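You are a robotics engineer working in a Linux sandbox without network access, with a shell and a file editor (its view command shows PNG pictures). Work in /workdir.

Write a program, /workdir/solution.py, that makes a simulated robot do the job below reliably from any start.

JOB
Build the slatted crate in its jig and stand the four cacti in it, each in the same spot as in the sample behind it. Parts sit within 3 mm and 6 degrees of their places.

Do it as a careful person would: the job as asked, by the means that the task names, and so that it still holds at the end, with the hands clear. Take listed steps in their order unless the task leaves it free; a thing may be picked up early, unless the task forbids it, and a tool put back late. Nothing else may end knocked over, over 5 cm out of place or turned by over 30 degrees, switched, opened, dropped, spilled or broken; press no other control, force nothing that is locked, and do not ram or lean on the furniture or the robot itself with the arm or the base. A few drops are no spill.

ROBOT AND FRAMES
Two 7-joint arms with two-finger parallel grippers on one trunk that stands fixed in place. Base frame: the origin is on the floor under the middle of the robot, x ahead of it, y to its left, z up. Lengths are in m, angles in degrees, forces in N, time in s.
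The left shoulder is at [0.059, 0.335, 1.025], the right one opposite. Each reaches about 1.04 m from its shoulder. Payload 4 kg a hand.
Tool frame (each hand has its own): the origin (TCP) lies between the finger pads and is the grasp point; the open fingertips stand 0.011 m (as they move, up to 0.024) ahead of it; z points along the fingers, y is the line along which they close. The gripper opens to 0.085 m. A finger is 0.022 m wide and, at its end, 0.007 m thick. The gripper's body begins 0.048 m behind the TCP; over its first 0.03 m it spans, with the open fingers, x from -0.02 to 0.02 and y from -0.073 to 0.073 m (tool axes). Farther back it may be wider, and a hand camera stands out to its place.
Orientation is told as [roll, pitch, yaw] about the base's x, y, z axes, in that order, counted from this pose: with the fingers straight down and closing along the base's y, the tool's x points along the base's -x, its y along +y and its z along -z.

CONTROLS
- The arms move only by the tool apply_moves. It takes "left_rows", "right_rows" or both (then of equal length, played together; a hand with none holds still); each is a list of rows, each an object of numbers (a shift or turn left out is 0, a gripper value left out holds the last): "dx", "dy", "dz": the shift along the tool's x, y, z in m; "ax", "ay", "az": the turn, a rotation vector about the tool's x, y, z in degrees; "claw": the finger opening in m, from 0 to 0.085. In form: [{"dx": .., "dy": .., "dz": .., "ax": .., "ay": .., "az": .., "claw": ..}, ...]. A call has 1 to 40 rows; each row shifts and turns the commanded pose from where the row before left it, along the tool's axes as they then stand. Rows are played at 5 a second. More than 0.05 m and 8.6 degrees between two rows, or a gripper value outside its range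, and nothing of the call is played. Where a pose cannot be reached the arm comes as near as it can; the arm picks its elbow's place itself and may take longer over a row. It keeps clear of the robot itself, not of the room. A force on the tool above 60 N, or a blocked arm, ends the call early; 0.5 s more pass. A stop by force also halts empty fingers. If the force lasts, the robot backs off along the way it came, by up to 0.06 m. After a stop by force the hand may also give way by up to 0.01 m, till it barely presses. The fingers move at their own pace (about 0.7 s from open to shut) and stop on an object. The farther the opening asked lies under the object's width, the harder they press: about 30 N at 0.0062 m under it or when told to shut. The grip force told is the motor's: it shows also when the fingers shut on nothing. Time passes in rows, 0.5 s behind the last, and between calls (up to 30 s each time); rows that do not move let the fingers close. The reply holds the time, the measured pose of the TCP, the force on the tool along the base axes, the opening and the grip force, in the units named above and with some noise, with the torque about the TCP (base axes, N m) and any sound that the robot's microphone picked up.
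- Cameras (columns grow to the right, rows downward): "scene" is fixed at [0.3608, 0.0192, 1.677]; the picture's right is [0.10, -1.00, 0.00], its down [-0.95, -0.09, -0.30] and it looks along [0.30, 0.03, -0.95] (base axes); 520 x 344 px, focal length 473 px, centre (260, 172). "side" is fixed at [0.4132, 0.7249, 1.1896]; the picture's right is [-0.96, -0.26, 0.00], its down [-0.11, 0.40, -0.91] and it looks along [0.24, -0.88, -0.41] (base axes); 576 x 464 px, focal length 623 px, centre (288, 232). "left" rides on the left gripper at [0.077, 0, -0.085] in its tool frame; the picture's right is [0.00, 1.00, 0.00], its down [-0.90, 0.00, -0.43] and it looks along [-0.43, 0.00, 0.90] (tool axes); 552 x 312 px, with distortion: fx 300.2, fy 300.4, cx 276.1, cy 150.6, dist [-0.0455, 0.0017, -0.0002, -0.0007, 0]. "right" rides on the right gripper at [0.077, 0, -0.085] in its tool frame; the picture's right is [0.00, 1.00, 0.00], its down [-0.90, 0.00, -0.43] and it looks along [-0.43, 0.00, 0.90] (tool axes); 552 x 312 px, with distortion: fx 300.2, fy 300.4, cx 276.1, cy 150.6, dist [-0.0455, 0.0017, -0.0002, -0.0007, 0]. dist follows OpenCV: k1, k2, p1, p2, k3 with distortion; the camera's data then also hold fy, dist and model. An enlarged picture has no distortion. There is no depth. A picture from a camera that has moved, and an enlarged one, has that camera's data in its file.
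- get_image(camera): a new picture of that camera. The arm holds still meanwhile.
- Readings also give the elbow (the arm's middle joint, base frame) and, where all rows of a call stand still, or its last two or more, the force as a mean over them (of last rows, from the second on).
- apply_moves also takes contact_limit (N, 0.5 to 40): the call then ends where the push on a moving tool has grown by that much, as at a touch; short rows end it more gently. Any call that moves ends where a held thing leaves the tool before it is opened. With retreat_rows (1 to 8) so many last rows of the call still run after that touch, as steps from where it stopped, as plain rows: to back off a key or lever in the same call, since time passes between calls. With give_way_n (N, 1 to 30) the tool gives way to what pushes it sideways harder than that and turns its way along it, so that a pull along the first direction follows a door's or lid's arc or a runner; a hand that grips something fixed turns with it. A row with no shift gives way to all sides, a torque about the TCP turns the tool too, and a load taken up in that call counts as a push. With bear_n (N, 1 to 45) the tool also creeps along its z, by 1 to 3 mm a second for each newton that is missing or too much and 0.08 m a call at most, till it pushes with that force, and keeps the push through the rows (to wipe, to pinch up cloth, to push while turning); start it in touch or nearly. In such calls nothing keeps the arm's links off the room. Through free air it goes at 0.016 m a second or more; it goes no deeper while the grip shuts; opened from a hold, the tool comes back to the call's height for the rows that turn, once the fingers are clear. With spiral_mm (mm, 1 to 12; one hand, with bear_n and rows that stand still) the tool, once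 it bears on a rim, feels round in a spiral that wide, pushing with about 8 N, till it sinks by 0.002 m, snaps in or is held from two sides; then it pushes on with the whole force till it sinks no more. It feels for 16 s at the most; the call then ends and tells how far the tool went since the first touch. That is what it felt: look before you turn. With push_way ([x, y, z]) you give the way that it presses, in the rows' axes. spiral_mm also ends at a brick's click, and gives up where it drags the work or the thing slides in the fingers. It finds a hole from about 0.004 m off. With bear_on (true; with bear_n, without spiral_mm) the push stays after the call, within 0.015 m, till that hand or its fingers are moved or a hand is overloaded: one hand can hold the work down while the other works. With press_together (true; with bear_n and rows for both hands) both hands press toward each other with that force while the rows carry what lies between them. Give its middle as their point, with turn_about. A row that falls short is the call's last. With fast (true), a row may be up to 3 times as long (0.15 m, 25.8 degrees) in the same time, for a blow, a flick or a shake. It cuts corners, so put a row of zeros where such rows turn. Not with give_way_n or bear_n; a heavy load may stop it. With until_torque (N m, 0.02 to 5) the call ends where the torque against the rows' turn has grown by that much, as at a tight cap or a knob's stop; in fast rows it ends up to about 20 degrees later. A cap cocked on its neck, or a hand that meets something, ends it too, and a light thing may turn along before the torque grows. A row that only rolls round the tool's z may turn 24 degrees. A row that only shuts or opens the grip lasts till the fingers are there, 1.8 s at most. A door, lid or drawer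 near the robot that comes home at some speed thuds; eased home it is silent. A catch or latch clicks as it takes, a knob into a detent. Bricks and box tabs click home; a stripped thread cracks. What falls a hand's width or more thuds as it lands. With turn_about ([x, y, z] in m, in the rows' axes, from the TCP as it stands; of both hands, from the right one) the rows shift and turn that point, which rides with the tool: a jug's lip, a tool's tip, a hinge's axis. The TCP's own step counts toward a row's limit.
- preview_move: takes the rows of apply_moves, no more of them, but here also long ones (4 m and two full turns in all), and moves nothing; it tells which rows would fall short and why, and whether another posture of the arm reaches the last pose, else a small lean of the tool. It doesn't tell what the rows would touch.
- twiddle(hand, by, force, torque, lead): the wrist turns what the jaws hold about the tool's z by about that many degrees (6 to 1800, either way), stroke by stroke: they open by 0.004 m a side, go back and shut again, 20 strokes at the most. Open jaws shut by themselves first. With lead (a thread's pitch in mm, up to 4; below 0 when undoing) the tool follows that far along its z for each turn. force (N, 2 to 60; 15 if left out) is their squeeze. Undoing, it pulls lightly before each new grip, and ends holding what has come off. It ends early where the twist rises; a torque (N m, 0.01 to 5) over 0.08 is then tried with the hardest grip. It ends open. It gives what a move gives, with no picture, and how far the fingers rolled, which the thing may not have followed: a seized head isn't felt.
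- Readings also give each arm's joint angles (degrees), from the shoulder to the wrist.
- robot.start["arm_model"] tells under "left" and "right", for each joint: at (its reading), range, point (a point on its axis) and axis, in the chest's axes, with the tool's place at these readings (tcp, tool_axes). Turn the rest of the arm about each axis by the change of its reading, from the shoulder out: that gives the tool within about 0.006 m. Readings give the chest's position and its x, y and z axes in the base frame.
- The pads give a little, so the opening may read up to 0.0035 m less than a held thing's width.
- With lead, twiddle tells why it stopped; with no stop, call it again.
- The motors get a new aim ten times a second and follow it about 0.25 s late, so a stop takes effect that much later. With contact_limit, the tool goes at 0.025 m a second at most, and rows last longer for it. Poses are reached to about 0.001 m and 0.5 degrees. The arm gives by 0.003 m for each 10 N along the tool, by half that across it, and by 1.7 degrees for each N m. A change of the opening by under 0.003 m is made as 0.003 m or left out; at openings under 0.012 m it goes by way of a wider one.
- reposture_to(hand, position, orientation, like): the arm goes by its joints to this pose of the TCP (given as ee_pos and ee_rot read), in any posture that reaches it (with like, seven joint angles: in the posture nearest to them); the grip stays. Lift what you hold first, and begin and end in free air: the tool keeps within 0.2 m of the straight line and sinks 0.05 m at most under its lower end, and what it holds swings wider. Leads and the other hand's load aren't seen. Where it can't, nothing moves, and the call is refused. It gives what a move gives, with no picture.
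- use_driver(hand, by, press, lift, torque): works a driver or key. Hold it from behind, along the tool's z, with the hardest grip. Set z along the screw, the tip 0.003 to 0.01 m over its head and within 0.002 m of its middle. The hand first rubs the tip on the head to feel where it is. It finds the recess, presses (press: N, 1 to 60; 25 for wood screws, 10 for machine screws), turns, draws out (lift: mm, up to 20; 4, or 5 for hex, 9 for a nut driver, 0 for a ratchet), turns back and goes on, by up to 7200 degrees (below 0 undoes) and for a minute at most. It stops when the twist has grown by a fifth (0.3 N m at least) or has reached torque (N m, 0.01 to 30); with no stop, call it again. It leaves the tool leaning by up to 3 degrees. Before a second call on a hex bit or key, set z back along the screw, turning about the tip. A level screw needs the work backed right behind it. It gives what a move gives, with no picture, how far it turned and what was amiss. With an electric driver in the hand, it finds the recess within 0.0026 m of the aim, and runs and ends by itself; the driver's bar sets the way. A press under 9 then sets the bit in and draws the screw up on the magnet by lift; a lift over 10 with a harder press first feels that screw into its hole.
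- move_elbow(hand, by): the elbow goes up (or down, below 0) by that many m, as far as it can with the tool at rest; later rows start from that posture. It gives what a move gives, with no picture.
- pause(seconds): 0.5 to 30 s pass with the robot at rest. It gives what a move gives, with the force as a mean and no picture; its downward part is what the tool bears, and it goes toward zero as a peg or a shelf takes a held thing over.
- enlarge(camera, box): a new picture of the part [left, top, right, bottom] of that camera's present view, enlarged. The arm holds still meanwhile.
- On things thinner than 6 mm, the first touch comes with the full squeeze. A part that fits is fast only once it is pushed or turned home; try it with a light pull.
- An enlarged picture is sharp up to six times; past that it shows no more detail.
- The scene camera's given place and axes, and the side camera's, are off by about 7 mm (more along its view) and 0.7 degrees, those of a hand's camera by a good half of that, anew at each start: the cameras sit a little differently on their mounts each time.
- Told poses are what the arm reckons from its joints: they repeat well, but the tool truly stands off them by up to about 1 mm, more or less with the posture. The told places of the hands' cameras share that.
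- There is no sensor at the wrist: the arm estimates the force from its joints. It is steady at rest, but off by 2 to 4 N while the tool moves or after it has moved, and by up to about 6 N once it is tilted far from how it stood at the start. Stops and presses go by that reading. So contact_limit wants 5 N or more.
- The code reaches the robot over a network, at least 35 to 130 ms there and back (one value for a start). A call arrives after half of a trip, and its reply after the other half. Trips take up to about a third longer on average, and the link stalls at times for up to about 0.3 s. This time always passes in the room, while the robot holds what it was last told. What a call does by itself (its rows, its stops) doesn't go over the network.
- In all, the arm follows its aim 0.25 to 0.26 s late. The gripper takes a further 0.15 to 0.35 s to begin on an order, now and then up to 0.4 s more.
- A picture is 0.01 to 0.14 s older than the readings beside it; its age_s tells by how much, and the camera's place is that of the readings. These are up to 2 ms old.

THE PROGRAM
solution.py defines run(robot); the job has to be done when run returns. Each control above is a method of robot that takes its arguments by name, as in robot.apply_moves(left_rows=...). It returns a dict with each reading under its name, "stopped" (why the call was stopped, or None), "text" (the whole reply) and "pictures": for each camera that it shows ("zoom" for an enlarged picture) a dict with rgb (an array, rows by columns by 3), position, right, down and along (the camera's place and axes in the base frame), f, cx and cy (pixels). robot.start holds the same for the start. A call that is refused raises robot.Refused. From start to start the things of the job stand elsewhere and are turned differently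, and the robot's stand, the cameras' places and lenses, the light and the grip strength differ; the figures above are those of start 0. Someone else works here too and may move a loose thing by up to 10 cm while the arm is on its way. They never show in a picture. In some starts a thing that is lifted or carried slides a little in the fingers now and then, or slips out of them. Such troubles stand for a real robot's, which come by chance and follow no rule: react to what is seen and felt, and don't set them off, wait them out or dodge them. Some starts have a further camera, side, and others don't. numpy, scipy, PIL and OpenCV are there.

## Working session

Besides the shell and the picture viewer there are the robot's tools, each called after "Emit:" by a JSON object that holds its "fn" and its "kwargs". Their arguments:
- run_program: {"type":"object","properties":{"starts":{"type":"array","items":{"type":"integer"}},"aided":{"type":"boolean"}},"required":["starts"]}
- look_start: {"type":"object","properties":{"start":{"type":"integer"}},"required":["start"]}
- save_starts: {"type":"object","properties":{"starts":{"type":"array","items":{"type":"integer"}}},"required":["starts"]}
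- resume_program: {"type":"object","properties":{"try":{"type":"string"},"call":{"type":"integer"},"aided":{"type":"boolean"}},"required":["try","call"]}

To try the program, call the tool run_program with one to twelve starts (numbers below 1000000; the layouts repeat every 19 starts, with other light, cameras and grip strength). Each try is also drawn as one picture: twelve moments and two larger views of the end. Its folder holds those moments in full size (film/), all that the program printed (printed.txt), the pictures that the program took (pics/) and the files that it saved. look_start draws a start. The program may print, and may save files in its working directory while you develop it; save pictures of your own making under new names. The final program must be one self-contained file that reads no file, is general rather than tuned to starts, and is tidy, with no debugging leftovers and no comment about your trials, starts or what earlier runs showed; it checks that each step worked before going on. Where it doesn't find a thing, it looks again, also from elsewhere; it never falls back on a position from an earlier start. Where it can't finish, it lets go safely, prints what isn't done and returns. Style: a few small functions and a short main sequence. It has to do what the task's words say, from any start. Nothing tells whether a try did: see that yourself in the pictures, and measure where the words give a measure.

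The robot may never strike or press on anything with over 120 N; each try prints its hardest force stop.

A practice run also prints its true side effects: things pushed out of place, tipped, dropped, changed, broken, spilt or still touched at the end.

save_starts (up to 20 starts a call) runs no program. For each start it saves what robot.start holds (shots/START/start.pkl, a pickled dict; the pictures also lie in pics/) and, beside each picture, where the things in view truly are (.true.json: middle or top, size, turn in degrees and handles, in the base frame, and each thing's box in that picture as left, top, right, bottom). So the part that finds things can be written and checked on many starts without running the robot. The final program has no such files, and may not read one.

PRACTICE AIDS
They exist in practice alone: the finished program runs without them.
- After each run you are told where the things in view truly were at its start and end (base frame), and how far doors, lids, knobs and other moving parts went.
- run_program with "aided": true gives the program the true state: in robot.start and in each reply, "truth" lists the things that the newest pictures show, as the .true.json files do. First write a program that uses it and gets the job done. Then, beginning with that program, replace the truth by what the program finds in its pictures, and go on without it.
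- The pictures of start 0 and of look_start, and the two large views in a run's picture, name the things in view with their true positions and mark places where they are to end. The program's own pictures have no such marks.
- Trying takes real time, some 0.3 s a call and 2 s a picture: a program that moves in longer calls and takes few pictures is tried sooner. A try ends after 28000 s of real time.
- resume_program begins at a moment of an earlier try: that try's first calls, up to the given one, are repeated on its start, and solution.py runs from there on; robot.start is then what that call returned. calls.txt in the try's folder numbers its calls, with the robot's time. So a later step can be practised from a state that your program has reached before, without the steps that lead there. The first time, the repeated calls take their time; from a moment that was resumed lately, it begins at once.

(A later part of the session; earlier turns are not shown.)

```bash
cd /workdir && ls runs/064_start227 runs/064_start230 && ls runs/064_start227/pics | wc -l && wc -l src/*.py && cat src/e_job.py
```

```text
runs/064_start227:
calls.txt
film
film.png
pics
printed.txt
solution.py

runs/064_start230:
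calls.txt
film
film.png
pics
printed.txt
solution.py
706
  489 src/a_base.py
  117 src/b_vision.py
  229 src/c_parts.py
  180 src/d_survey.py
  637 src/e_job.py
    7 src/t_reach.py
   31 src/t_survey.py
  165 src/z_debug.py
 1855 total


# ---------------------------------------------------------------- planning

SILL = block((SILL_EDGE, -500, 900), (SILL_EDGE + 30, 500, 920), 20, 5)
SAMPLE_BULK = np.r_[block((-48, -62, -29), (48, 62, 53), 14, 5), block((-20, -30, 66), (20, 30, 79), 14, 6)]
ASIDES = [frame(yaw=137.5 * n) @ frame(0.42 * n ** 0.5) @ frame(yaw=-137.5 * n) for n in range(36)]
LANDING = 9
Plan = namedtuple("Plan", "cost hand grip goal")


def clearance(poses, opening, spheres):
    """The least gap between a hand in these poses and the spheres."""
    boxes = hand_boxes(opening)
    middles, halves, least = boxes.mean(axis=1), (boxes[:, 1] - boxes[:, 0]) / 2, 80.0
    for pose in poses:
        local = shifted(inv(pose), spheres)
        local = local[norm(local[:, :2], axis=1) < 180]
        gaps = norm(np.maximum(np.abs(local[:, None, :3] - middles) - halves, 0), axis=2) - local[:, 3:]
        over_table = (carry(pose, middles)[:, 2] - halves @ np.abs(pose[2, :3])).min() - TABLE
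        least = min(gaps.min(initial=least), over_table)
    return least


def way(hand, pose, rise):
    """Poses along a hand's way up from a pose: first straight up, then to the travelling height."""
    low = hand.over(pose, rise)
    high = hand.aloft(low, OVER_ALL + 50)
    return [pose, hand.over(pose, rise / 2), low, frame(*(high - low)[:3, 3] / 2) @ low, high]


def effort(hand, pose, upright, rise, opening, spheres):
    """A cost for coming down to a pose, the last of the way without leaning; infinite if there is no room."""
    cost = max(hand.strain(pose), hand.strain(raised(pose, upright)))
    gap = clearance(way(hand, pose, rise), opening, spheres) if cost < np.inf else 0
    return cost + max(10 - gap, 0) / 2 if gap > 2.5 else np.inf


def best_plan(hands, part, grips, goals, spheres, handed=False):
    """The easiest way to take a part and bring it to one of the goals (pairs of pose and cost), if any."""
    best, starts = Plan(np.inf, None, None, None), []
    for hand, grip in itertools.product(hands, grips):
        taking = 0 if handed else effort(hand, part.pose @ grip.pose, 10, part.rise, grip.wide, spheres)
        starts.append((taking + grip.cost, hand, grip))
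    for start, hand, grip in sorted(starts, key=lambda entry: entry[0]):
        for goal, cost in goals:
            swing = abs(hand.turn_of(goal @ grip.pose)[2] - hand.turn_of(part.pose @ grip.pose)[2])
            cost += start + swing / 180 * (0.5 + abs(angles(grip.pose)[1]) / 15)
            if cost < best.cost:
                cost += effort(hand, goal @ grip.pose, part.entry, part.entry, grip.loose, spheres)
                best = Plan(cost, hand, grip, goal) if cost < best.cost else best
    return best if best.hand else None


def meeting(giver, hold, grip, place):
    """The easiest pose for a part to pass from a hold of one hand to a grip of the other, and its cost."""
    a, b = hold.pose[:3, 2], grip.pose[:3, 2]
    y, z = giver.side * (a - b) / norm(a - b), (a + b) / norm(a + b)
    fork = frame(*grip.pose[:3, 3])
    fork[:3, :3] = np.column_stack([np.cross(y, z), y, z])
    poses = [frame(*place, 0, pitch, yaw) @ inv(fork) for pitch in (-10, -25, 5, 20) for yaw in (0, -25, 25)]
    costs = [giver.strain(pose @ hold.pose) + giver.other.strain(pose @ grip.pose) for pose in poses]
    return poses[np.argmin(costs)], min(costs) + abs(a @ b) * 3


def passing_grips(giver, part, hold, place):
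    """The grips by which the other hand can take a part out of a hold."""
    body = shifted(raised(hold.pose, 2 * TABLE), hand_bulk(hold.wide, 7))
    for grip, shift in itertools.product(part.grips, (0, -8, 8) if part.flat else (0,)):
        grip = grip._replace(pose=frame(shift) @ grip.pose, wide=grip.width + 22, cost=grip.cost + abs(shift))
        if -0.56 < hold.pose[:3, 2] @ grip.pose[:3, 2] < 0.45:
            gap = clearance([raised(grip.pose, 2 * TABLE + by) for by in (0, 25, 60)], grip.wide, body)
            if gap > 5:
                yield grip._replace(cost=grip.cost + max(15 - gap, 0) + meeting(giver, hold, grip, place)[1])


def best_holds(hands, part, spheres):
    """The hands and holds that can pick up a fallen part: the easiest first, but less strictly so after misses."""
    holds = []
    for hand, hold in itertools.product(hands, part.fallen_grips()):
        pose = raised(part.pose @ hold.pose, LANDING)
        if clearance([pose], hold.wide, part.spheres()) > 0.5:
            cost = hold.cost + effort(hand, pose, 10, 30, hold.wide, spheres)
            holds.append((cost + 2 * len(part.misses) * CHANCE.random(), hand, hold))
    return [(hand, hold) for cost, hand, hold in sorted(holds, key=lambda entry: entry[0]) if cost < np.inf]


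# ---------------------------------------------------------------- the work

class Job:
    """What is known of the table, and the steps that the hands take on it."""

    def __init__(self, robot):
        self.hands = left, right = Hand(robot, "left"), Hand(robot, "right")
        left.other, right.other = right, left
        self.crate, self.sample = frame(), None
        self.parts, self.fixtures = [], []
        self.views, self.first_views, self.before = [], [], []

    @property
    def sides(self):
        return self.parts[:2]

    def overlook(self, x, y, points=None):
        """Pictures from both hands, held high on either side of a place on the table."""
        share, y = np.clip((x - 640) / 220, -0.7, 1.2), np.clip(y, -260, 260)
        leftward = y + 160 > self.hands[0].pose[1, 3]
        for hand in self.hands[::1 if leftward else -1]:
            target = (640 + 220 * share, y + 160 * hand.side, 750)
            hand.travel(hand.aiming(target, 470 + 50 * share, 0, 4 - 18 * share), opening=AJAR)
        return [self.picture(hand, points) for hand in self.hands]

    def picture(self, hand, points):
        """A picture in which the battens and the walls built so far count as screens."""
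        view = hand.look(points)
        view.hide(self.crate, BATTEN_BOXES)
        for part in self.parts:
            if part.flat and part.done:
                view.hide(part.pose, part.boxes)
        return view

    def close_up(self, spot, reach):
        """Pictures of a spot from either side and from above."""
        points, hand = spot + ring(reach, reach, 0), self.hands[int(spot[1] < 0)]
        views = self.overlook(*spot[:2], points)
        hand.other.rest()
        hand.travel(hand.aiming(spot, 340, 180, 30))
        views.append(self.picture(hand, points))
        for view in views:
            view.hide(self.sample, WALL_BOXES)
        return views

    def find_crate(self):
        """Find the jig, and set the cameras right by the floor that lies in it."""
        for x, y in ((660, -50), (760, 50), (560, 0)):
            jig, score = find_fixture(self.overlook(x, y), JIG_LOOK, [])
            if score > 0.5:
                floors = [calibrate(hand, raised(jig, 18)) for hand in self.hands]
                self.hands[1].rest()
                return frames(np.mean([values_of(floor) for floor in floors], axis=0))
        raise Stuck("the jig was not found")

    def find_rack(self, name, pattern, pieces, slots, bulk):
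        """The poses of the parts that stand in a rack."""
        pieces = np.concatenate([moved(slot, pieces) for slot in slots])
        for x, y in ((660, -50), (760, -150), (760, 100), (560, 0)):
            rack, likeness = find_fixture(self.overlook(x, self.crate[1, 3] + y), pattern, [self.crate])
            views = self.overlook(*rack[:2, 3], carry(rack, pieces[:, 0]))
            rack, score = locate(views, wooden(pieces), rack, (14, 14, 0, 0, 0, 8))
            if likeness + score > 0.85:
                self.fixtures.append(shifted(rack, bulk))
                return [rack @ slot for slot in slots]
        raise Stuck(f"the {name} were not found")

    def read_sample(self):
        """Find the sample; gives a cactus for each hole, to be stood and turned as there."""
        scores = [dict.fromkeys(KINDS, 0.0) for _ in HOLES]
        for aside in (0, -70, 70, -130):
            rough = find_sample(self.overlook(880, self.crate[1, 3] + aside), self.crate)
            views = self.overlook(rough[0, 3], rough[1, 3] + aside, carry(rough, TOP_EDGES[:, 0]))
            self.sample, score = locate(views, wooden(TOP_EDGES), rough, (14, 14, 3, 0, 0, 8))
            if score < 0.35:
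                continue
            fits = [{name: fit_cactus(views, kind, (self.sample @ hole)[:3, 3], 3) for name, kind in KINDS.items()}
                    for hole in HOLES]
            for row, fit in zip(scores, fits):
                row.update({name: row[name] + fit[name][1] for name in KINDS})
            order, lead = best_order(scores)
            if lead > 0.25:
                turns = [angles(inv(self.sample) @ fit[name][0])[2] for name, fit in zip(order, fits)]
                return [Cactus(name, hole @ frame(yaw=turn)) for name, hole, turn in zip(order, HOLES, turns)]
        raise Stuck("the sample cannot be read")

    def survey(self):
        """Find the crate's floor, read the sample and find every part."""
        for hand in self.hands:
            hand.rest()
        self.crate = self.find_crate()
        self.fixtures = [shifted(self.crate, JIG_BULK)]
        slats = self.find_rack("end slats", SLAT_RACK_LOOK, SLAT_EDGES, SLAT_SLOTS, SLAT_RACK_BULK)
        sides = self.find_rack("sides", SIDE_RACK_LOOK, SIDE_EDGES, SIDE_SLOTS, SIDE_RACK_BULK)
        self.parts = [Side("side", *poses) for poses in zip(sides, SIDE_SEATS)]
        self.parts += [Slat("end slat", *poses) for poses in zip(slats, SLAT_SEATS)]
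        self.parts += sorted(self.read_sample(), key=lambda cactus: cactus.kind.stems[:, 2].max())
        self.find_cacti()
        self.first_views = self.views

    def loose_cacti(self):
        return [part for part in self.parts if isinstance(part, Cactus) and not part.done]

    def twins(self, part):
        return [other for other in self.parts if other is not part and other.name == part.name]

    def glance(self):
        return self.overlook(640, self.crate[1, 3] - 50)

    def scan(self):
        """Take pictures of the whole table."""
        far = self.overlook(860, self.crate[1, 3] - 50)
        self.views = self.glance() + far

    def spots(self, step, *boxes):
        """Spots all over the table, but for some crates."""
        spots = table_spots(step)
        for box in boxes:
            spots = spots[(np.abs(carry(inv(box), spots)[:, :2]) > [58, 72]).any(axis=1)]
        return spots

    def find_cacti(self):
        """Look over the whole table for the cacti that are not yet in the crate, standing or fallen."""
        self.scan()
        missing = self.loose_cacti()
        for spot in likely_spots(self.views, self.spots(3, self.sample, self.crate), len(missing) + 4):
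            if missing:
                views = self.overlook(*spot[:2], spot + lattice([-8, 8], [-8, 8], [0, 95]))
                fits = [(*fit_cactus(views, cactus.kind, spot, 10), cactus) for cactus in missing]
                pose, score, cactus = max(fits, key=lambda fit: fit[1])
                if score > 0.47:
                    cactus.pose = pose
                    missing.remove(cactus)
        for cactus in missing:
            self.find_fallen(cactus)

    def leads(self, part):
        """Rough poses for a part, where things have changed: since the survey, and at the crate of late."""
        spots = self.spots(4, self.sample)
        aside = np.abs(carry(inv(self.crate), spots))
        outside, near = (aside[:, :2] > [58, 72]).any(axis=1) & (aside[:, 1] < 345), aside.max(axis=1) < 100
        for earlier, chosen in ((self.first_views, outside), (self.before, near)):
            places = (spots[chosen, None] + axis(*range(2, 90, 6))).reshape(-1, 3)
            poses = likely_poses(list(map(View.since, self.views, earlier)) or self.views, part, places, 80)
            for _ in range(3):
                yield from poses[:1]
                poses = [pose for pose in poses if norm(part.centre(pose) - part.centre(poses[0])) > 25]

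    def find_fallen(self, part):
        """Look for a part that has fallen, with less trust in a place where it was missed; True if it is found."""
        reach, best = norm(shifted(inv(part.middle), part.bulk)[:, :3], axis=1).max() + 10, (None, 0.4)
        for guess in self.leads(part):
            pose, score = fit_fallen(self.close_up(part.centre(guess), reach), part, guess)
            for places, doubt in (([twin.pose for twin in self.twins(part)], 1), (part.misses, 0.15)):
                score -= doubt * any(norm(part.centre(pose) - part.centre(place)) < 8 for place in places)
            best = max(best, (pose, score), key=lambda fit: fit[1])
            if score > 0.55:
                break
        if best[0] is not None:
            part.pose = part.resting(best[0])
        return best[0] is not None

    def search(self, part):
        """Look for a lost part; a wooden one that has not fallen anywhere is next looked for in its rack."""
        part.misses += [part.pose] * (part.pose is not None)
        if isinstance(part, Cactus):
            return self.find_cacti()
        self.scan()
        if not self.find_fallen(part):
            part.pose = part.slot

    def obstacles(self, without):
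        others = [part.spheres() for part in self.parts if part.pose is not None and part not in without]
        return np.concatenate([SILL, shifted(self.sample, SAMPLE_BULK)] + others)

    def seats(self, part):
        return [(self.crate @ part.seat @ frame(yaw=turn), 0.5 * (turn != 0)) for turn in part.turns]

    def parking(self, part):
        """Goals where a part can stand aside: across the battens, in its rack, or on bare table before the jig."""
        if isinstance(part, Side):
            return [(self.crate @ frame(x, 0, 68, yaw=angles(part.seat)[2] + turn), abs(x) / 20 + turn / 60)
                    for x in (0, -14, 20) for turn in (0, 180)]
        if isinstance(part, Slat):
            return [(part.slot @ frame(yaw=turn), 0.0) for turn in part.turns]
        spots = carry(self.crate, lattice(np.arange(-165, -104, 15), np.arange(-280, 61, 10), [-18]))
        gaps = norm(spots[:, None, :2] - self.obstacles([])[:, :2], axis=2).min(axis=1)
        bare = evidence(self.views, BARE_LOOK, spots) > 0.6
        scores = np.minimum(gaps, 90) * bare - 0.02 * norm(spots - self.crate[:3, 3], axis=1)
        return [(frame(*spots[scores.argmax()], yaw=turn), 0.0) for turn in part.turns if scores.max() > 30]

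    def in_the_way(self, part):
        """The loose cacti that crowd a part, the worst first; a cactus may itself have to be taken anew."""
< truncated lines 307-365 >
..., 40)
            if self.look_over(hand, part) < 4:
                self.pinch(hand, part, hold, 40)
                self.lift(hand, part, hold, 40)
                if plan.hand is not hand:
                    self.hand_over(hand, part, plan.grip, meeting(hand, hold, plan.grip, place)[0])
                return plan
        raise Lost(part, "it cannot be made out clearly")

    def hand_over(self, giver, part, grip, pose):
        """Pass the held part to the other hand, at that pose."""
        taker, lying, offer = giver.other, part.pose, pose @ inv(part.held)
        start = taker.over(pose @ grip.pose, 70)
        try:
            if not (giver.travel(offer, offer[2, 3]) and taker.travel(taker.hanging(start), opening=grip.wide)
                    and taker.move(start, 20)):
                raise Stuck("the hands cannot be brought together")
            part.pose = giver.pose @ part.held
            self.pinch(taker, part, grip, 70)
            giver.grip(part.grip.loose)
            taker.load, part.grip, part.held = part, grip, inv(grip.pose)
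            giver.move(giver.aim @ frame(z=60), 8)
        finally:
            part.pose, idle = lying, giver if taker.load else taker
            idle.move(idle.hanging(idle.aim), 20)
            idle.rest()

    def hover(self, hand, part, grip, rise):
        hand.other.rest()
        hand.go(hand.over(part.pose @ grip.pose, rise), opening=grip.wide)
        if abs(hand.opening - grip.wide) > 3:
            hand.grip(grip.wide)

    def look_over(self, hand, part):
        """Correct a part's pose from the hand above it; gives how far off it was."""
        view = hand.look(part.spheres()[:, :3], 20)
        if part.tilt < 10:
            pose, score = part.standing(view, part.pose, part.slack)
        else:
            pivot = frame(*part.centre(part.pose))
            pose, _ = locate([view], part.shape, part.pose, (10, 10, 0, 0, 0, 6), pivot)
            pose, score = locate([view], part.shape, pose, (2, 2, 2, 2, 2, 1), pivot)
            pose = part.resting(pose)
        if score < 0.4:
            raise Lost(part, "it is not where it was seen")
        (shift, turn), part.pose = mismatch(pose @ part.middle, part.pose @ part.middle), pose
        if part.flat and mismatch(pose, part.slot)[0] < 4:
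            part.slot = pose
        return max(shift, turn / 3)

    def pinch(self, hand, part, grip, rise):
        """Come down by touch and shut the fingers on a part; if they catch on something else, a little higher."""
        goal = part.pose @ grip.pose
        hand.move(hand.over(goal, rise), 5)
        free = hand.feel(goal, 2 if grip.fallen else 4, 8)
        if free or hand.pose[2, 3] - goal[2, 3] < LANDING * grip.fallen:
            for higher in (0 if free else tuck(grip.wide) - tuck(grip.width), 2):
                if higher:
                    hand.move(raised(hand.aim, higher))
                hand.grip(max(grip.width - SQUEEZE, 0))
                if hand.holds(grip):
                    return
                hand.grip(grip.wide)
        hand.move(hand.over(goal, rise), 8)
        raise Lost(part, "the fingers did not get hold of it")

    def lift(self, hand, part, grip, rise):
        hand.load, part.grip = part, grip
        part.held = part.squared(inv(hand.pose) @ part.pose)
        hand.move(hand.over(hand.aim, 10), 2.5)
        hand.move(hand.over(part.pose @ grip.pose, rise), 5)

    def ferry(self, hand, part, pose):
        """Carry the held part to a pose, passing over everything on the table."""
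        hanging = hand.pose[2, 3] - part.lowest(hand.pose @ part.held)
        hand.go(hand.over(pose @ inv(part.held), 0), OVER_ALL + hanging)

    def let_go(self, hand, part, pose, rise):
        hand.grip(part.grip.loose)
        part.pose = pose
        hand.move(hand.over(hand.aim, rise), 8)

    def stand(self, hand, part, goal):
        """Set the held part down by touch alone."""
        self.ferry(hand, part, raised(goal, part.rise))
        hand.feel(raised(goal, -3) @ inv(part.held), 3, 6)
        self.let_go(hand, part, goal, part.rise)

    def watch(self, hand, spheres):
        """Bring the other hand's camera to where it sees a thing at this hand's fingers from the side."""
        watcher, body, points = hand.other, hand.spheres(), carry(inv(hand.pose), spheres[:, :3])
        target = spheres[:, :3].mean(axis=0) + [0, 0, 20]

        def cost(pose):
            unseen = struck(hand_boxes(hand.opening), (inv(hand.pose) @ pose @ watcher.camera)[:3, 3], points, 1).mean()
            cramped, sideways = max(75 - clearance([pose], AJAR, body), 0), abs(pose[:3, 0] @ hand.pose[:3, 1])
            barred, far = max(15 - clearance(watcher.course(pose)[::3], AJAR, body), 0), norm(pose[:3, 3] - target)
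            return watcher.strain(pose) / 4 + cramped / 10 + barred / 5 + 4 * unseen + far / 200 - 2 * sideways

        poses = [min((watcher.aiming(target, distance, yaw * watcher.side, -32) for distance in (340, 390, 450)),
                     key=cost) for yaw in (-20, 0, 20, 245, 270, 295, 320)]
        for pose in sorted(poses, key=cost)[:3]:
            if mismatch(watcher.pose, pose)[0] > 30:
                watcher.travel(pose, opening=AJAR)
            if mismatch(watcher.pose, pose)[0] < 60:
                return
            watcher.rest()
        raise Stuck("the other hand cannot get a view of it")

    def sight(self, hand, spheres, walls=True):
        """A picture of a part in the crate, set right by floor and walls, and how far off those seemed to stand."""
        view = hand.look(np.r_[spheres[:, :3], carry(self.crate, lattice([-48, 48], [-62, 62], [0, 59]))], 10)
        bodies = [spheres] + [part.spheres() for part in self.parts if part.done]
        marks = FLOOR_EDGES[view.clear_of(bodies, carry(self.crate, FLOOR_EDGES[:, 0]))]
        if walls and all(side.done for side in self.sides):
            marks = np.r_[marks, WALL_EDGES[view.clear_of([spheres], carry(self.crate, WALL_EDGES[:, 0]))]]
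        offset = locate([view], wooden(marks), self.crate, (4, 4, 0.1, 0.1, 0.1, 1.5))[0] @ inv(self.crate)
        view.pose = inv(offset) @ view.pose
        view.screens += [(inv(self.crate) @ view.pose, WALL_BOXES)] * walls
        return view, offset

    def measure(self, hand, part):
        """See from both hands how the part lies in one; gives how far the crate seems to stand off from it."""
        spheres = shifted(hand.pose @ part.held, part.bulk)
        self.watch(hand, spheres)
        (own, offset), (other, _) = self.sight(hand, spheres), self.sight(hand.other, spheres)
        holder = inv(offset) @ hand.pose
        pivot = frame(*carry(holder, [(0, 0, 10)])[0], yaw=angles(holder)[2])
        pose, score = fit_held([own, other], part, holder @ part.squared(part.held), pivot)
        if score < 0.25:
            raise Stuck("it cannot be seen in the hand")
        part.held = inv(holder) @ pose
        return offset

    def dip(self, hand, part, seat):
        """Dip a slat into its grooves and look again: one that catches turns in the fingers, too lightly to be felt."""
        before, free = part.held, hand.feel(raised(seat, part.entry - 14), 3, 7)
        hand.move(raised(seat, part.entry), 4)
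        self.measure(hand, part)
        return free and part.apart(before, part.held) < 4

    def lower(self, hand, part, seats):
        """Lower the hand by touch toward each in turn of some poses that may seat its part; True once one does."""
        for seat in seats:
            hand.move(raised(seat, part.clear), 4)
            if isinstance(part, Slat) and not self.dip(hand, part, seat):
                break
            hand.feel(raised(seat, 3), 4, 7)
            if hand.pose[2, 3] - seat[2, 3] < part.leeway + 1.8:
                hand.feel(raised(seat, -6), 1.5, 7)
            if hand.pose[2, 3] - seat[2, 3] < part.leeway:
                return True
            if hand.pose[2, 3] - seat[2, 3] < part.clear - 6:
                hand.move(raised(hand.aim, 8), 2)
                break
        hand.move(raised(seat, part.entry), 4)
        return False

    def ease_home(self, hand, side):
        """Ease a held side inward and down, as its lowest slat can land on the jig's corner stops."""
        inward, start = frame(*-1.5 * (self.crate @ side.seat)[:3, 1]), hand.aim
        hand.move(inward @ raised(start, 1), 1)
        hand.feel(inward @ raised(start, -5), 1.5, 7)
        hand.move(inv(inward) @ hand.aim)

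    def insert(self, hand, part, goal):
        """Line the held part up by sight and lower it into its seat, a little more aside at each new try."""
        self.ferry(hand, part, raised(goal, part.entry))
        part.pose, asides = goal, itertools.cycle(ASIDES)
        for _ in range(16):
            before = part.held
            offset = self.measure(hand, part)
            if isinstance(part, Cactus):
                goal = goal @ frame(yaw=angles(inv(before) @ part.held)[2])
            seat = offset @ goal @ inv(part.held)
            if hand.stretch(seat) > REACH or clearance([seat], part.grip.loose, self.obstacles([part])) < 0.5:
                raise Stuck("it has turned too far in the fingers")
            if part.apart(before, part.held) >= 4:
                hand.travel(raised(seat, part.entry), hand.pose[2, 3])
            elif self.lower(hand, part, (next(asides) @ seat for _ in range(part.pokes))):
                if isinstance(part, Side):
                    self.ease_home(hand, part)
                return self.let_go(hand, part, goal, part.entry)
        raise Stuck("it will not go in")

    def judge(self, views, part):
        """Settle from some views whether a part sits in its seat."""
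        pose, score = locate(views, part.model, part.pose, part.settle, part.pose @ part.foot)
        off = inv(self.crate @ part.seat @ part.foot) @ pose @ part.foot
        part.done = score > 0.3 and norm(off[:3, 3] / part.tolerance) < 1 and off[2, 2] > np.cos(np.radians(6))
        if score <= 0.3:
            raise Lost(part, "it cannot be seen in its seat")
        part.pose = pose

    def lean(self, views, side):
        upright = self.crate @ side.seat
        pose, _ = locate(views, side.model, upright, (1, 0.5, 0.5, 7, 0, 0.5), upright @ side.foot)
        return abs(angles(inv(upright) @ pose)[0])

    def true_up(self, views):
        """Stand upright any side that is seen to lean."""
        for side in self.sides * 3:
            with contextlib.suppress(Stuck):
                if side.done and self.lean(views, side) > 1.4 and self.straighten(side):
                    views = [self.sight(hand, side.spheres(), walls=False)[0] for hand in self.hands]

    def inspect(self, hand, part):
        """See from both hands whether a part has stayed in its seat, and whether the sides are still upright."""
        views = [self.sight(camera, part.spheres(), walls=not part.flat)[0] for camera in (hand, hand.other)]
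        self.judge(views, part)
        if part.flat:
            self.true_up(views)

    def oversee(self, spheres, walls=True):
        """Pictures of something in the crate, from both hands held high."""
        self.overlook(*self.crate[:2, 3])
        return [self.sight(hand, spheres, walls)[0] for hand in self.hands]

    def review(self):
        """Look at the finished crate from both sides, for a cactus that a later one has put out of place."""
        cacti = [part for part in self.parts if isinstance(part, Cactus)]
        views = self.oversee(np.concatenate([cactus.spheres() for cactus in cacti]))
        for cactus in cacti:
            with contextlib.suppress(Lost):
                self.judge(views, cactus)

    def straighten(self, side):
        """Stand a side upright by shutting the fingers on it where it belongs; False if no hand can get at it."""
        side.pose = upright = self.crate @ side.seat
        grips = [grip._replace(wide=24) for grip in side.grips]
        plan = best_plan(self.hands, side, grips, [(upright, 0.0)], self.obstacles([side]))
        if plan:
            self.hover(plan.hand, side, plan.grip, side.rise)
            side.pose, side.grip = self.sight(plan.hand, side.spheres(), walls=False)[1] @ upright, plan.grip
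            self.pinch(plan.hand, side, plan.grip, side.rise)
            self.ease_home(plan.hand, side)
            self.let_go(plan.hand, side, upright, side.rise)
            self.watch(plan.hand, side.spheres())
        return plan is not None

    def put_back(self):
        """Set down whatever is held: as it lay, or where it can stand. A wooden part levels itself as it lands."""
        for hand in self.hands:
            part = hand.load
            if part:
                if part.flat and not part.grip.fallen:
                    part.held = inv(part.grip.pose)
                goals = [(part.pose, 0.0)] if part.grip.fallen else self.parking(part) or self.seats(part)
                goal, _ = min(goals, key=lambda goal: goal[1] + hand.strain(goal[0] @ inv(part.held)))
                self.stand(hand, part, goal)

    def go_at(self, part):
        """The next thing to do toward seating a part."""
        if part.pose is None:
            raise Lost(part, "it has not been found")
        plan = self.fetch(part, self.seats(part)) if part.tilt < 55 else None
        if plan is None and part.tilt > 20:
            plan = self.rescue(part)
        if plan is None:
            self.clear_the_way(part)
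        elif plan.grip.fallen:
            self.stand(plan.hand, part, plan.goal)
        else:
            self.insert(plan.hand, part, plan.goal)
            self.inspect(plan.hand, part)

    def install(self, part):
        """Go at a part until it is seen to sit in its place."""
        self.before = self.glance()
        for attempt in range(20):
            try:
                self.put_back()
                if attempt and isinstance(part, Slat):
                    self.true_up(self.oversee(self.sides[0].spheres(), walls=False))
                self.go_at(part)
            except Stuck as reason:
                print(f"{part.name}: {reason}")
                if isinstance(reason, Lost) and not any(hand.load for hand in self.hands):
                    self.search(reason.part)
            if part.done:
                return
        raise Stuck(f"the {part.name} could not be put in its place")


def run(robot):
    job = Job(robot)
    try:
        job.survey()
        for part in job.parts:
            job.install(part)
        job.review()
        for cactus in job.loose_cacti():
            job.install(cactus)
    except (Stuck, robot.Refused) as reason:
        left = ", ".join(part.name for part in job.parts if not part.done) or "the whole job"
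        print(f"Stopped, as {reason}. Not done: {left}.")
    for step in (job.put_back, *(hand.rest for hand in job.hands)):
        with contextlib.suppress(Stuck, robot.Refused):
            step()
```

View /workdir/runs/064_start227/film.png

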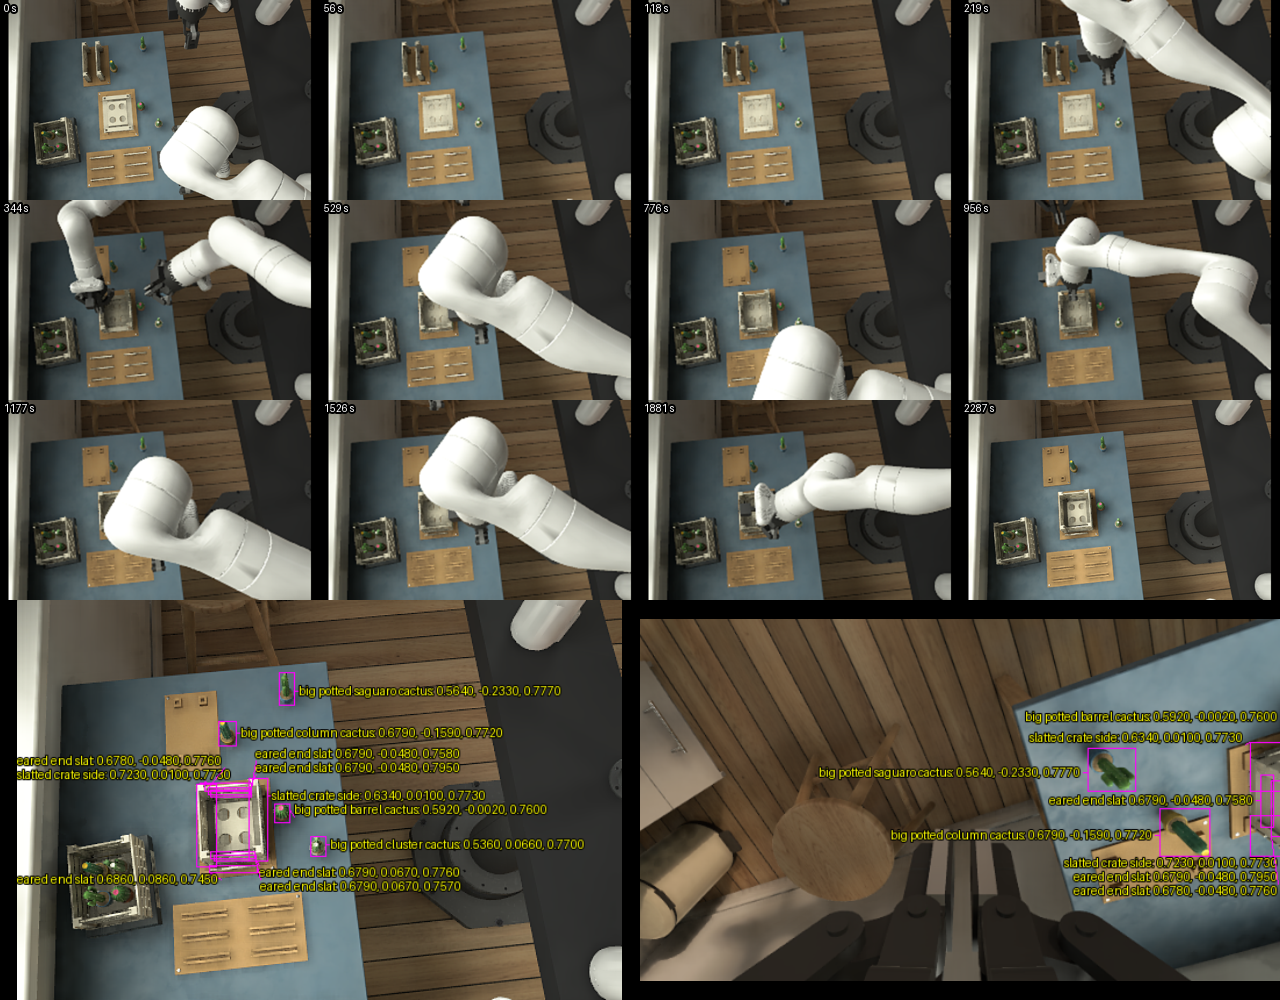

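View /workdir/runs/064_start230/film.png

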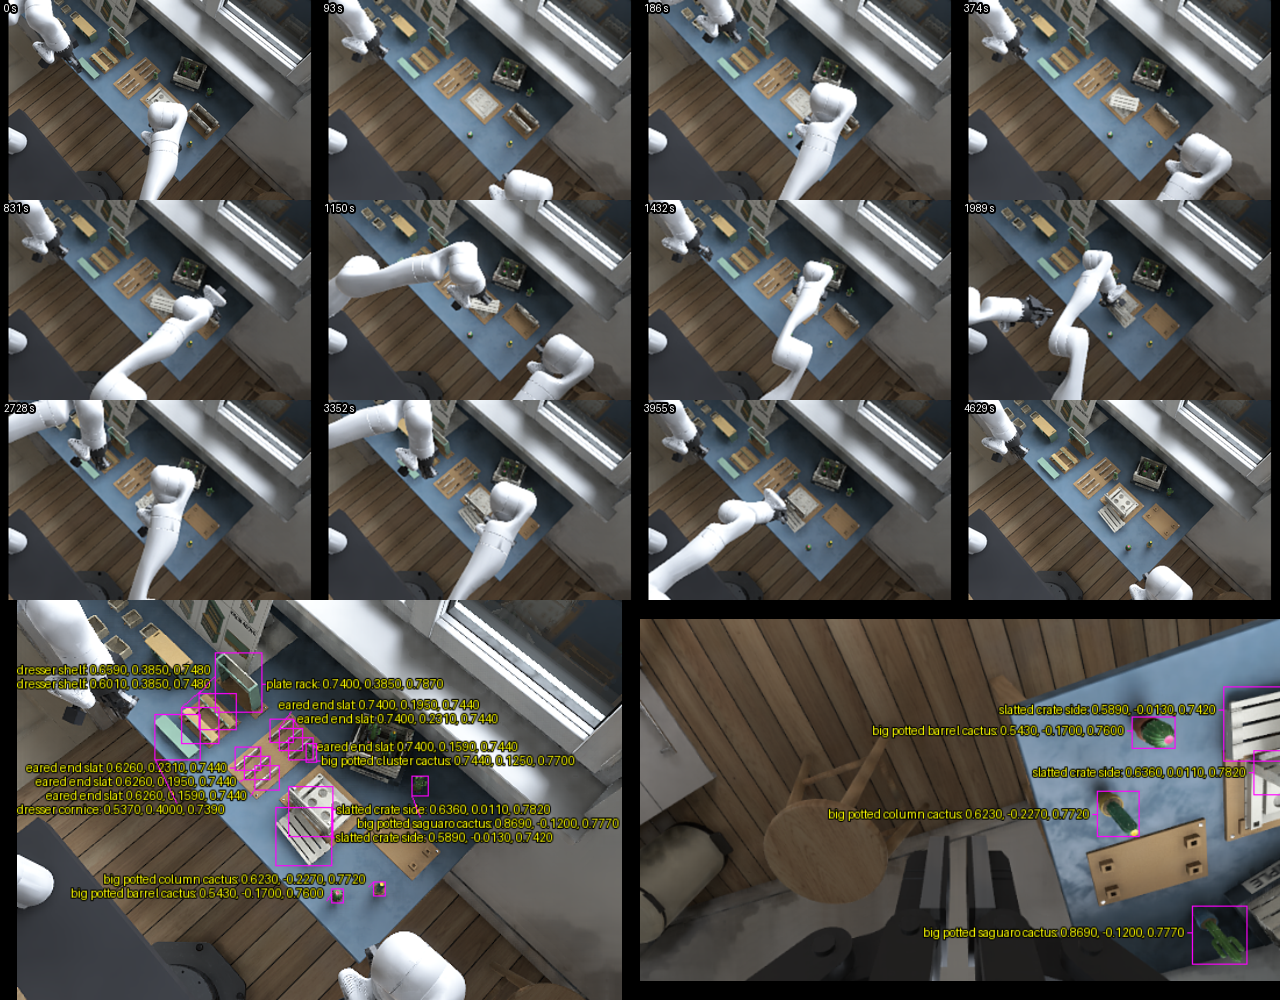

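```bash
cd /workdir && sed -n 305,368p src/e_job.py; cat src/c_parts.py
```

```text
            plan = best_plan(self.hands, part, part.grips, goals, self.obstacles([part]))
            if plan is None:
                return None
            self.hover(plan.hand, part, plan.grip, part.rise)
            if self.look_over(plan.hand, part) < 8:
                self.pinch(plan.hand, part, plan.grip, part.rise)
                self.lift(plan.hand, part, plan.grip, part.rise)
                return plan
        raise Lost(part, "it cannot be made out clearly")

    def best_rescue(self, part, place):
        """A hand and hold for a fallen part, with a plan to stand it up or for the other hand to seat it; or None.

        The more often it was missed, the nearer to the jig and the racks the fingers may feel their way down."""
        spheres, parking = self.obstacles([part]), self.parking(part)
        fixtures = shifted(frame(z=-min(len(part.misses) // 2, 3)), np.concatenate(self.fixtures))
        for hand, hold in best_holds(self.hands, part, np.r_[spheres, fixtures])[:50]:
            if hold.pose[2, 2] > 0.6:
                plan = best_plan([hand], part, [hold], parking, spheres, handed=True)
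            else:
                grips = passing_grips(hand, part, hold, place)
                plan = best_plan([hand.other], part, grips, self.seats(part), spheres, handed=True)
            if plan:
                return hand, hold, plan
        return None

    def rescue(self, part):
        """Pick up a fallen part, and pass it on if it lay flat; gives the plan from there, or None if there is none."""
        place = carry(self.crate, [(-60, -130, 180)])[0]
        for _ in range(4):
            rescue = self.best_rescue(part, place)
            if rescue is None:
                return None
            hand, hold, plan = rescue
            self.hover(hand, part, hold, 40)
            if self.look_over(hand, part) < 4:
                self.pinch(hand, part, hold, 40)
                self.lift(hand, part, hold, 40)
                if plan.hand is not hand:
                    self.hand_over(hand, part, plan.grip, meeting(hand, hold, plan.grip, place)[0])
                return plan
        raise Lost(part, "it cannot be made out clearly")

    def hand_over(self, giver, part, grip, pose):
        """Pass the held part to the other hand, at that pose."""
        taker, lying, offer = giver.other, part.pose, pose @ inv(part.held)
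        start = taker.over(pose @ grip.pose, 70)
        try:
            if not (giver.travel(offer, offer[2, 3]) and taker.travel(taker.hanging(start), opening=grip.wide)
                    and taker.move(start, 20)):
                raise Stuck("the hands cannot be brought together")
            part.pose = giver.pose @ part.held
            self.pinch(taker, part, grip, 70)
            giver.grip(part.grip.loose)
            taker.load, part.grip, part.held = part, grip, inv(grip.pose)
            giver.move(giver.aim @ frame(z=60), 8)
        finally:
            part.pose, idle = lying, giver if taker.load else taker
            idle.move(idle.hanging(idle.aim), 20)
            idle.rest()

    def hover(self, hand, part, grip, rise):
        hand.other.rest()
        hand.go(hand.over(part.pose @ grip.pose, rise), opening=grip.wide)


# ---------------------------------------------------------------- the cacti

def beads(*lines):
    """Spheres (x, y, z, radius) strung along lines whose corners are given the same way."""
    return np.concatenate([np.linspace(a, b, int(norm(np.subtract(a, b)) / 2) + 2)[:-1]
                           for line in lines for a, b in zip(line, line[1:])] + [[line[-1] for line in lines]])


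def stem(x, y, top, radius):
    return [(x, y, 28, radius), (x, y, top - radius, radius)]


def branch(x, fork, top):
    return [(x / 2, 0, fork, 3.4), (x, 0, fork, 3.4), (x, 0, top - 3.4, 3.4)]


# A cactus's frame lies under the middle of its pot. Each kind has its green stems, its flower, the
# colours of pot and flower, and the width, heights and directions at which the plant can be held.
Kind = namedtuple("Kind", "stems flower pot bloom width heights turns")
ALL_ROUND = range(0, 360, 15)
KINDS = {
    "barrel": Kind(beads([(0, 0, 33, 12), (0, 0, 40.5, 13.2), (0, 0, 45.5, 12.8)]), [(0, 0, 58, 4)],
                   "red", "pink", 25, (41, 46), ALL_ROUND),
    "cluster": Kind(beads(stem(1.1, 5.2, 78, 4.9), stem(-4, -2.5, 68.5, 5.4), stem(5.8, -2.8, 54, 4.4)),
                    [(-4, -2.5, 70, 3.4)], "grey", "white", 19, (50, 55), range(-3, 357, 60)),
    "column": Kind(beads(stem(0, 0, 80, 7.5)), [(0, 0, 82, 3.8)], "yellow", "yellow", 14.5, (58, 65), ALL_ROUND),
    "saguaro": Kind(beads(stem(0, 0, 92.3, 6.2), branch(12, 55, 81), branch(-12, 64.5, 84)), [],
                    "blue", None, 12.5, (66, 74), (-9, 0, 9, 171, 180, 189)),
}
POT = np.concatenate([np.c_[circle(0, 0, radius), [z] * 20] for radius, z in ((9.4, 0), (13.5, 17), (13.5, 25.5))])
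SOIL_EDGES = edges(circle(0, 0, 11.6, 30)[::-1], 25.5, step=1.2)


def hidden(points, eye, spheres):
    """Which points have a sphere on their line of sight, in front of them or behind."""
    sight = (points - eye) / norm(points - eye, axis=1, keepdims=True)
    centres = spheres[:, :3] - eye
    return ((centres ** 2).sum(axis=1) - (sight @ centres.T) ** 2 < (spheres[:, 3] - 0.03) ** 2).any(axis=1)


def crown(kind):
    """The pattern of a cactus's top."""
    x, y, z, radius = kind.stems[kind.stems[:, 2].argmax()]
    pattern = [("green", 1, (x, y, z + radius) - axis(10, 16, 22))]
    if kind.flower:
        return pattern + [(kind.bloom, 1, kind.flower[0][:3] + 1.5 * lattice([-1, 1], [-1, 1], [0]))]
    return pattern + [("green", 0.5, axis(z, z + 3))]


def cactus_model(kind, close=False):
    """The outlines of the green stems and of the pot; for a close fit, also the soil's edge and a grey pot's sheen."""
    stems, plant = kind.stems, np.array([*kind.stems, *kind.flower])

    def model(view, pose):
        eye = carry(inv(pose), [view.pose[:3, 3]])[0]
        distance = norm(stems[:, :3] - eye, axis=1, keepdims=True)
        sight, sine = (stems[:, :3] - eye) / distance, stems[:, 3:] / distance
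        across = np.cross(sight, (0, 0, 1))
        across /= norm(across, axis=1, keepdims=True)
        normals = np.array([c * across + s * np.cross(sight, across) for c, s in circle(0, 0, 1, 40)])
        points = (stems[:, :3] + stems[:, 3:] * (normals * np.sqrt(1 - sine ** 2) - sight * sine)).reshape(-1, 3)
        green = np.stack([points, points + 0.1 * np.cross(normals, sight).reshape(-1, 3)], axis=1)
        pot = view.pixels(carry(pose, POT)).astype(np.float32)
        hull = POT[cv2.convexHull(pot, clockwise=True, returnPoints=False)[:, 0]]
        sides = zip(hull, np.roll(hull, -1, axis=0))
        near = SOIL_EDGES[close & (SOIL_EDGES[:, 0, :2] @ eye[:2] > 0)]
        rim = np.concatenate([pieces_of(a, b, 2.0) for a, b in sides] + [near])
        glaze = 1.3 * view.colours[kind.pot] + (view.white / 30 if close and kind.pot == "grey" else 0)
        return [(1.3 * view.colours["green"], green[~hidden(points, eye, plant) & (points[:, 2] > 27)]),
                (glaze, rim[~hidden(rim[:, 0], eye, plant)])]
    return model


# ---------------------------------------------------------------- the parts

def slat_outline(view, pose):
    """A slat before any background: its top if seen edge-on, else the rim of what looks like its face."""
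    eye = carry(inv(pose), [view.pose[:3, 3]])[0]
    if abs(eye[1]) < 20:
        return wooden(SLAT_EDGES)(view, pose)
    face, halves = int(np.sign(eye[1])), []
    rim = SLAT_RIM[:, ::-face] + [0, 1.4 * face, 0]
    for half in (-1, 1):
        probes = view.pixels(carry(pose, lattice(half * np.arange(16, 34, 2), [1.5 * face], np.arange(-7, 3))))
        shade = [np.median(read(view.shades[..., channel], probes)) for channel in range(3)]
        halves.append((-1.5 * ramp(norm(view.shades - shade, axis=2), 0.08, 0.45), rim[half * rim[:, 0, 0] > 0]))
    return halves


# A grip is the hand's pose in the part's frame, the openings to hold, take and let go, a cost,
# and whether it is one for a fallen part, where the fingertips may land on what the part lies on.
Grip = namedtuple("Grip", "pose width wide loose cost fallen", defaults=[False])


def grip_at(height, depth, yaw, pitch, width, cost=0.0):
    """A grip on the part's z axis at that height, with the fingertips so deep beyond it."""
    pose = frame(z=height, yaw=yaw, pitch=pitch) @ frame(z=-depth)
    return Grip(pose, width, width + 11, max(width + 6, 13), cost + abs(pitch - 6) / 15)


class Part:
    """A thing to be moved, with its pose as last seen and its seat in the crate's frame.

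    slack, wobble and settle bound how far it may be off on the table, in the hand and (about its foot) in
    its seat. rise is the lift that frees it. Over its seat, entry is the height at which it is lined up,
    clear the one from which it is tried, pokes times between two looks, and leeway the one to let go at.
    Once fallen, it is known by its look and shape, and can be taken by its spans: each a point, the axis
    that is to run between the fingers, a width and a cost."""
    turns, foot, middle, pokes, leeway, tolerance, flat = (0,), frame(), frame(), 1, 3, (3, 3, 3), True

    def __init__(self, name, pose, seat):
        self.name, self.pose, self.seat, self.done = name, pose, seat, False
        self.grip = self.held = None
        self.slot, self.misses = pose, []

    def spheres(self):
        return shifted(self.pose, self.bulk)

    @property
    def tilt(self):
        return np.degrees(np.arccos(np.clip(self.pose[2, 2], -1, 1)))

    @property
    def clear(self):
        return self.entry

    def swap(self, twin):
        """Change roles with a like part: each keeps its seat."""
        self.pose, twin.pose = twin.pose, self.pose
        self.slot, twin.slot = twin.slot, self.slot
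        self.misses, twin.misses = twin.misses, self.misses

    def centre(self, pose):
        return (pose @ self.middle)[:3, 3]

    def lowest(self, pose):
        return (shifted(pose, self.bulk) @ [0, 0, 1, -1]).min()

    def resting(self, pose, ground=TABLE):
        """The pose, lifted as far as it reaches into the ground."""
        return raised(pose, max(ground - self.lowest(pose), 0))

    def standing(self, view, guess, spread):
        """Its upright pose near a guess, and the agreement; the top of a wooden part must also have its colour."""
        pose, score = locate([view], self.model, guess, spread)
        if self.flat:
            top = carry(pose, self.top)
            shades = read(view.colours["pale"], view.pixels(top))[view.sees(top)]
            score *= shades.sum() / (len(shades) + 0.2)
        return pose, score

    def fallen_grips(self):
        """Grips from above by which it can be picked up as it lies."""
        for point, along, width, risk in self.spans:
            across = np.cross(self.pose[:3, along], self.pose[:3, 1] if self.flat else (0, 0, 1))
            middle = carry(self.pose, [point])[0] - (0, 0, width / 2 * abs(across[2]))
            heading, wide = np.degrees(np.arctan2(across[0], -across[1])), min(width + 11, 85)
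            rolls = [] if abs(across[2]) > 0.6 else [0, -9, 9, -18, 18] if width < 30 else [0]
            for yaw, roll, pitch, shift in itertools.product([0, 180], rolls, range(-24, 25, 12), [0, -7, 7]):
                pose = frame(*middle, yaw=heading + yaw) @ frame(shift, 0, 0, roll, pitch) @ frame(z=-6 - tuck(width))
                overhang = 7 * np.sign(pitch) * (width > 70)  # a slat's end is narrower than a leaning finger
                cost = risk + abs(roll) / 4 + abs(pitch) / 8 + abs(shift + overhang) / 2
                yield Grip(inv(self.pose) @ pose, width, wide, wide, cost, True)

    def squared(self, held):
        """Its pose in the hand as the jaws leave it: free only to slide and turn in the plane between them."""
        return frames(values_of(held @ self.grip.pose) * [1, 0, 1, 0, 1, 0]) @ inv(self.grip.pose)

    def apart(self, pose, other):
        """The farthest that any point of the part goes from one pose to the other."""
        return norm(carry(pose, self.bulk[:, :3]) - carry(other, self.bulk[:, :3]), axis=1).max()


class Side(Part):
    model = outline = staticmethod(wooden(SIDE_EDGES))
    boxes, shape = SIDE_BOXES, staticmethod(wireframe(SIDE_BOXES))
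    look = [("pale", 1, lattice([-62, -30, 0, 30, 62], [0], [-52, -31, -8])),
            ("pale", 1, lattice([-58, 58], [-12], [-3, -30, -56])),
            ("pale", -2, np.r_[lattice([-74, 74], [-6], [-5, -30, -60]), lattice([-36, 0, 36], [0], [1, -73])])]
    top = lattice(np.arange(-60, 61, 10), [0], [-4])
    spans = [((x, 0, -36), 0, 64, 0) for x in (-34, 34)] + [
        ((x, -8, z), 2, 12, 0) for z in (-36, -16) for x in (-58, 58)]
    bulk = np.concatenate([block((-64, 0, -66), (64, 0, -6), 12, 2)]
                          + [block((x, -8, -60), (x, -8, -6), 9, 6.5) for x in (-58, 58)])
    grips = [grip_at(-12, 10, yaw, pitch, 3) for yaw in (0, 180) for pitch in range(-30, 31, 5)]
    slack, wobble, settle = (10, 12, 0.9, 0.5, 0.5, 4), (6, 0.4, 9, 0, 6, 0), (1.5, 0.8, 6, 7, 4, 0.8)
    rise, entry, clear, pokes, foot, middle = 40, 28, 13, 6, frame(0, -9, -59), frame(z=-31)


class Slat(Part):
    model, outline = staticmethod(wooden(SLAT_EDGES)), staticmethod(slat_outline)
    boxes, shape = SLAT_BOXES, staticmethod(wireframe(SLAT_BOXES))
    look = [("pale", 1, lattice([-36, -18, 0, 18, 36], [0], [-6, 0, 6])),
            ("pale", -1, np.r_[lattice([-45, 45], [0], [-5, 0, 5]), lattice([-26, -9, 9, 26], [0], [-12, 12])])]
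    top = lattice(np.arange(-36, 37, 6), [0], [8])
    spans = [((-20, 0, 0), 0, 15, 0), ((20, 0, 0), 0, 15, 0), ((-28, 0, 0), 0, 22, 4), ((28, 0, 0), 0, 22, 4),
             ((0, 0, 0), 2, 80, 4)]
    bulk = block((-38, 0, -7.5), (38, 0, 6.5), 10, 1.5)
    grips = [grip_at(25, 26 / np.cos(np.radians(pitch)) - 11 * abs(np.tan(np.radians(pitch))), yaw, pitch, 3)
             for yaw in (0, 180) for pitch in range(-18, 19, 3)]
    slack, wobble, settle = (30, 12, 0.9, 0.5, 0.5, 4), (6, 0.4, 8, 0, 6, 0), (2, 3, 10, 0.5, 16, 6)
    turns, rise, leeway = (0, 180), 30, 6

    @property
    def entry(self):
        return 75 - self.seat[2, 3]


class Cactus(Part):
    slack, wobble, settle = (10, 10, 0.9, 0.5, 0.5, 25), (5, 2.5, 9, 1.5, 6, 20), (4, 4, 7, 10, 10, 20)
    turns, entry, leeway = range(0, 360, 30), 76, 4.5
    middle, tolerance, flat = frame(z=42), (3.5, 3.5, 5), False

    def __init__(self, name, seat):
        super().__init__(name + " cactus", None, seat)
        self.kind = kind = KINDS[name]
        self.model = self.outline = cactus_model(kind, close=True)
        self.shape, self.spans = cactus_model(kind), [((0, 0, 17), 2, 27, 0), ((0, 0, 38), 2, kind.width, 0)]
        self.bulk = np.array([*kind.stems[::2], *kind.flower, (0, 0, 10, 10.5), (0, 0, 20, 14)])
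        top = (self.bulk[:, 2] + self.bulk[:, 3]).max()
        self.rise = top - kind.heights[0] + 24
        self.look = [("green", 2, kind.stems[kind.stems[:, 2] > 32][::2, :3]),
                     ("green", -1, axis(6, 14, top + 6)), (kind.pot, 1, np.r_[axis(4, 12), ring(6, 6, 18)[::2]]),
                     *crown(kind)]
        self.grips = [grip_at(height, 12, yaw, pitch, kind.width, 0.5 * shallow) for yaw in kind.turns
                      for shallow, height in enumerate(kind.heights) for pitch in range(-40, 41, 8)]
        self.grips += [grip_at(22, 8, yaw, pitch, 27, 2) for yaw in ALL_ROUND for pitch in (-48, 48)]
```

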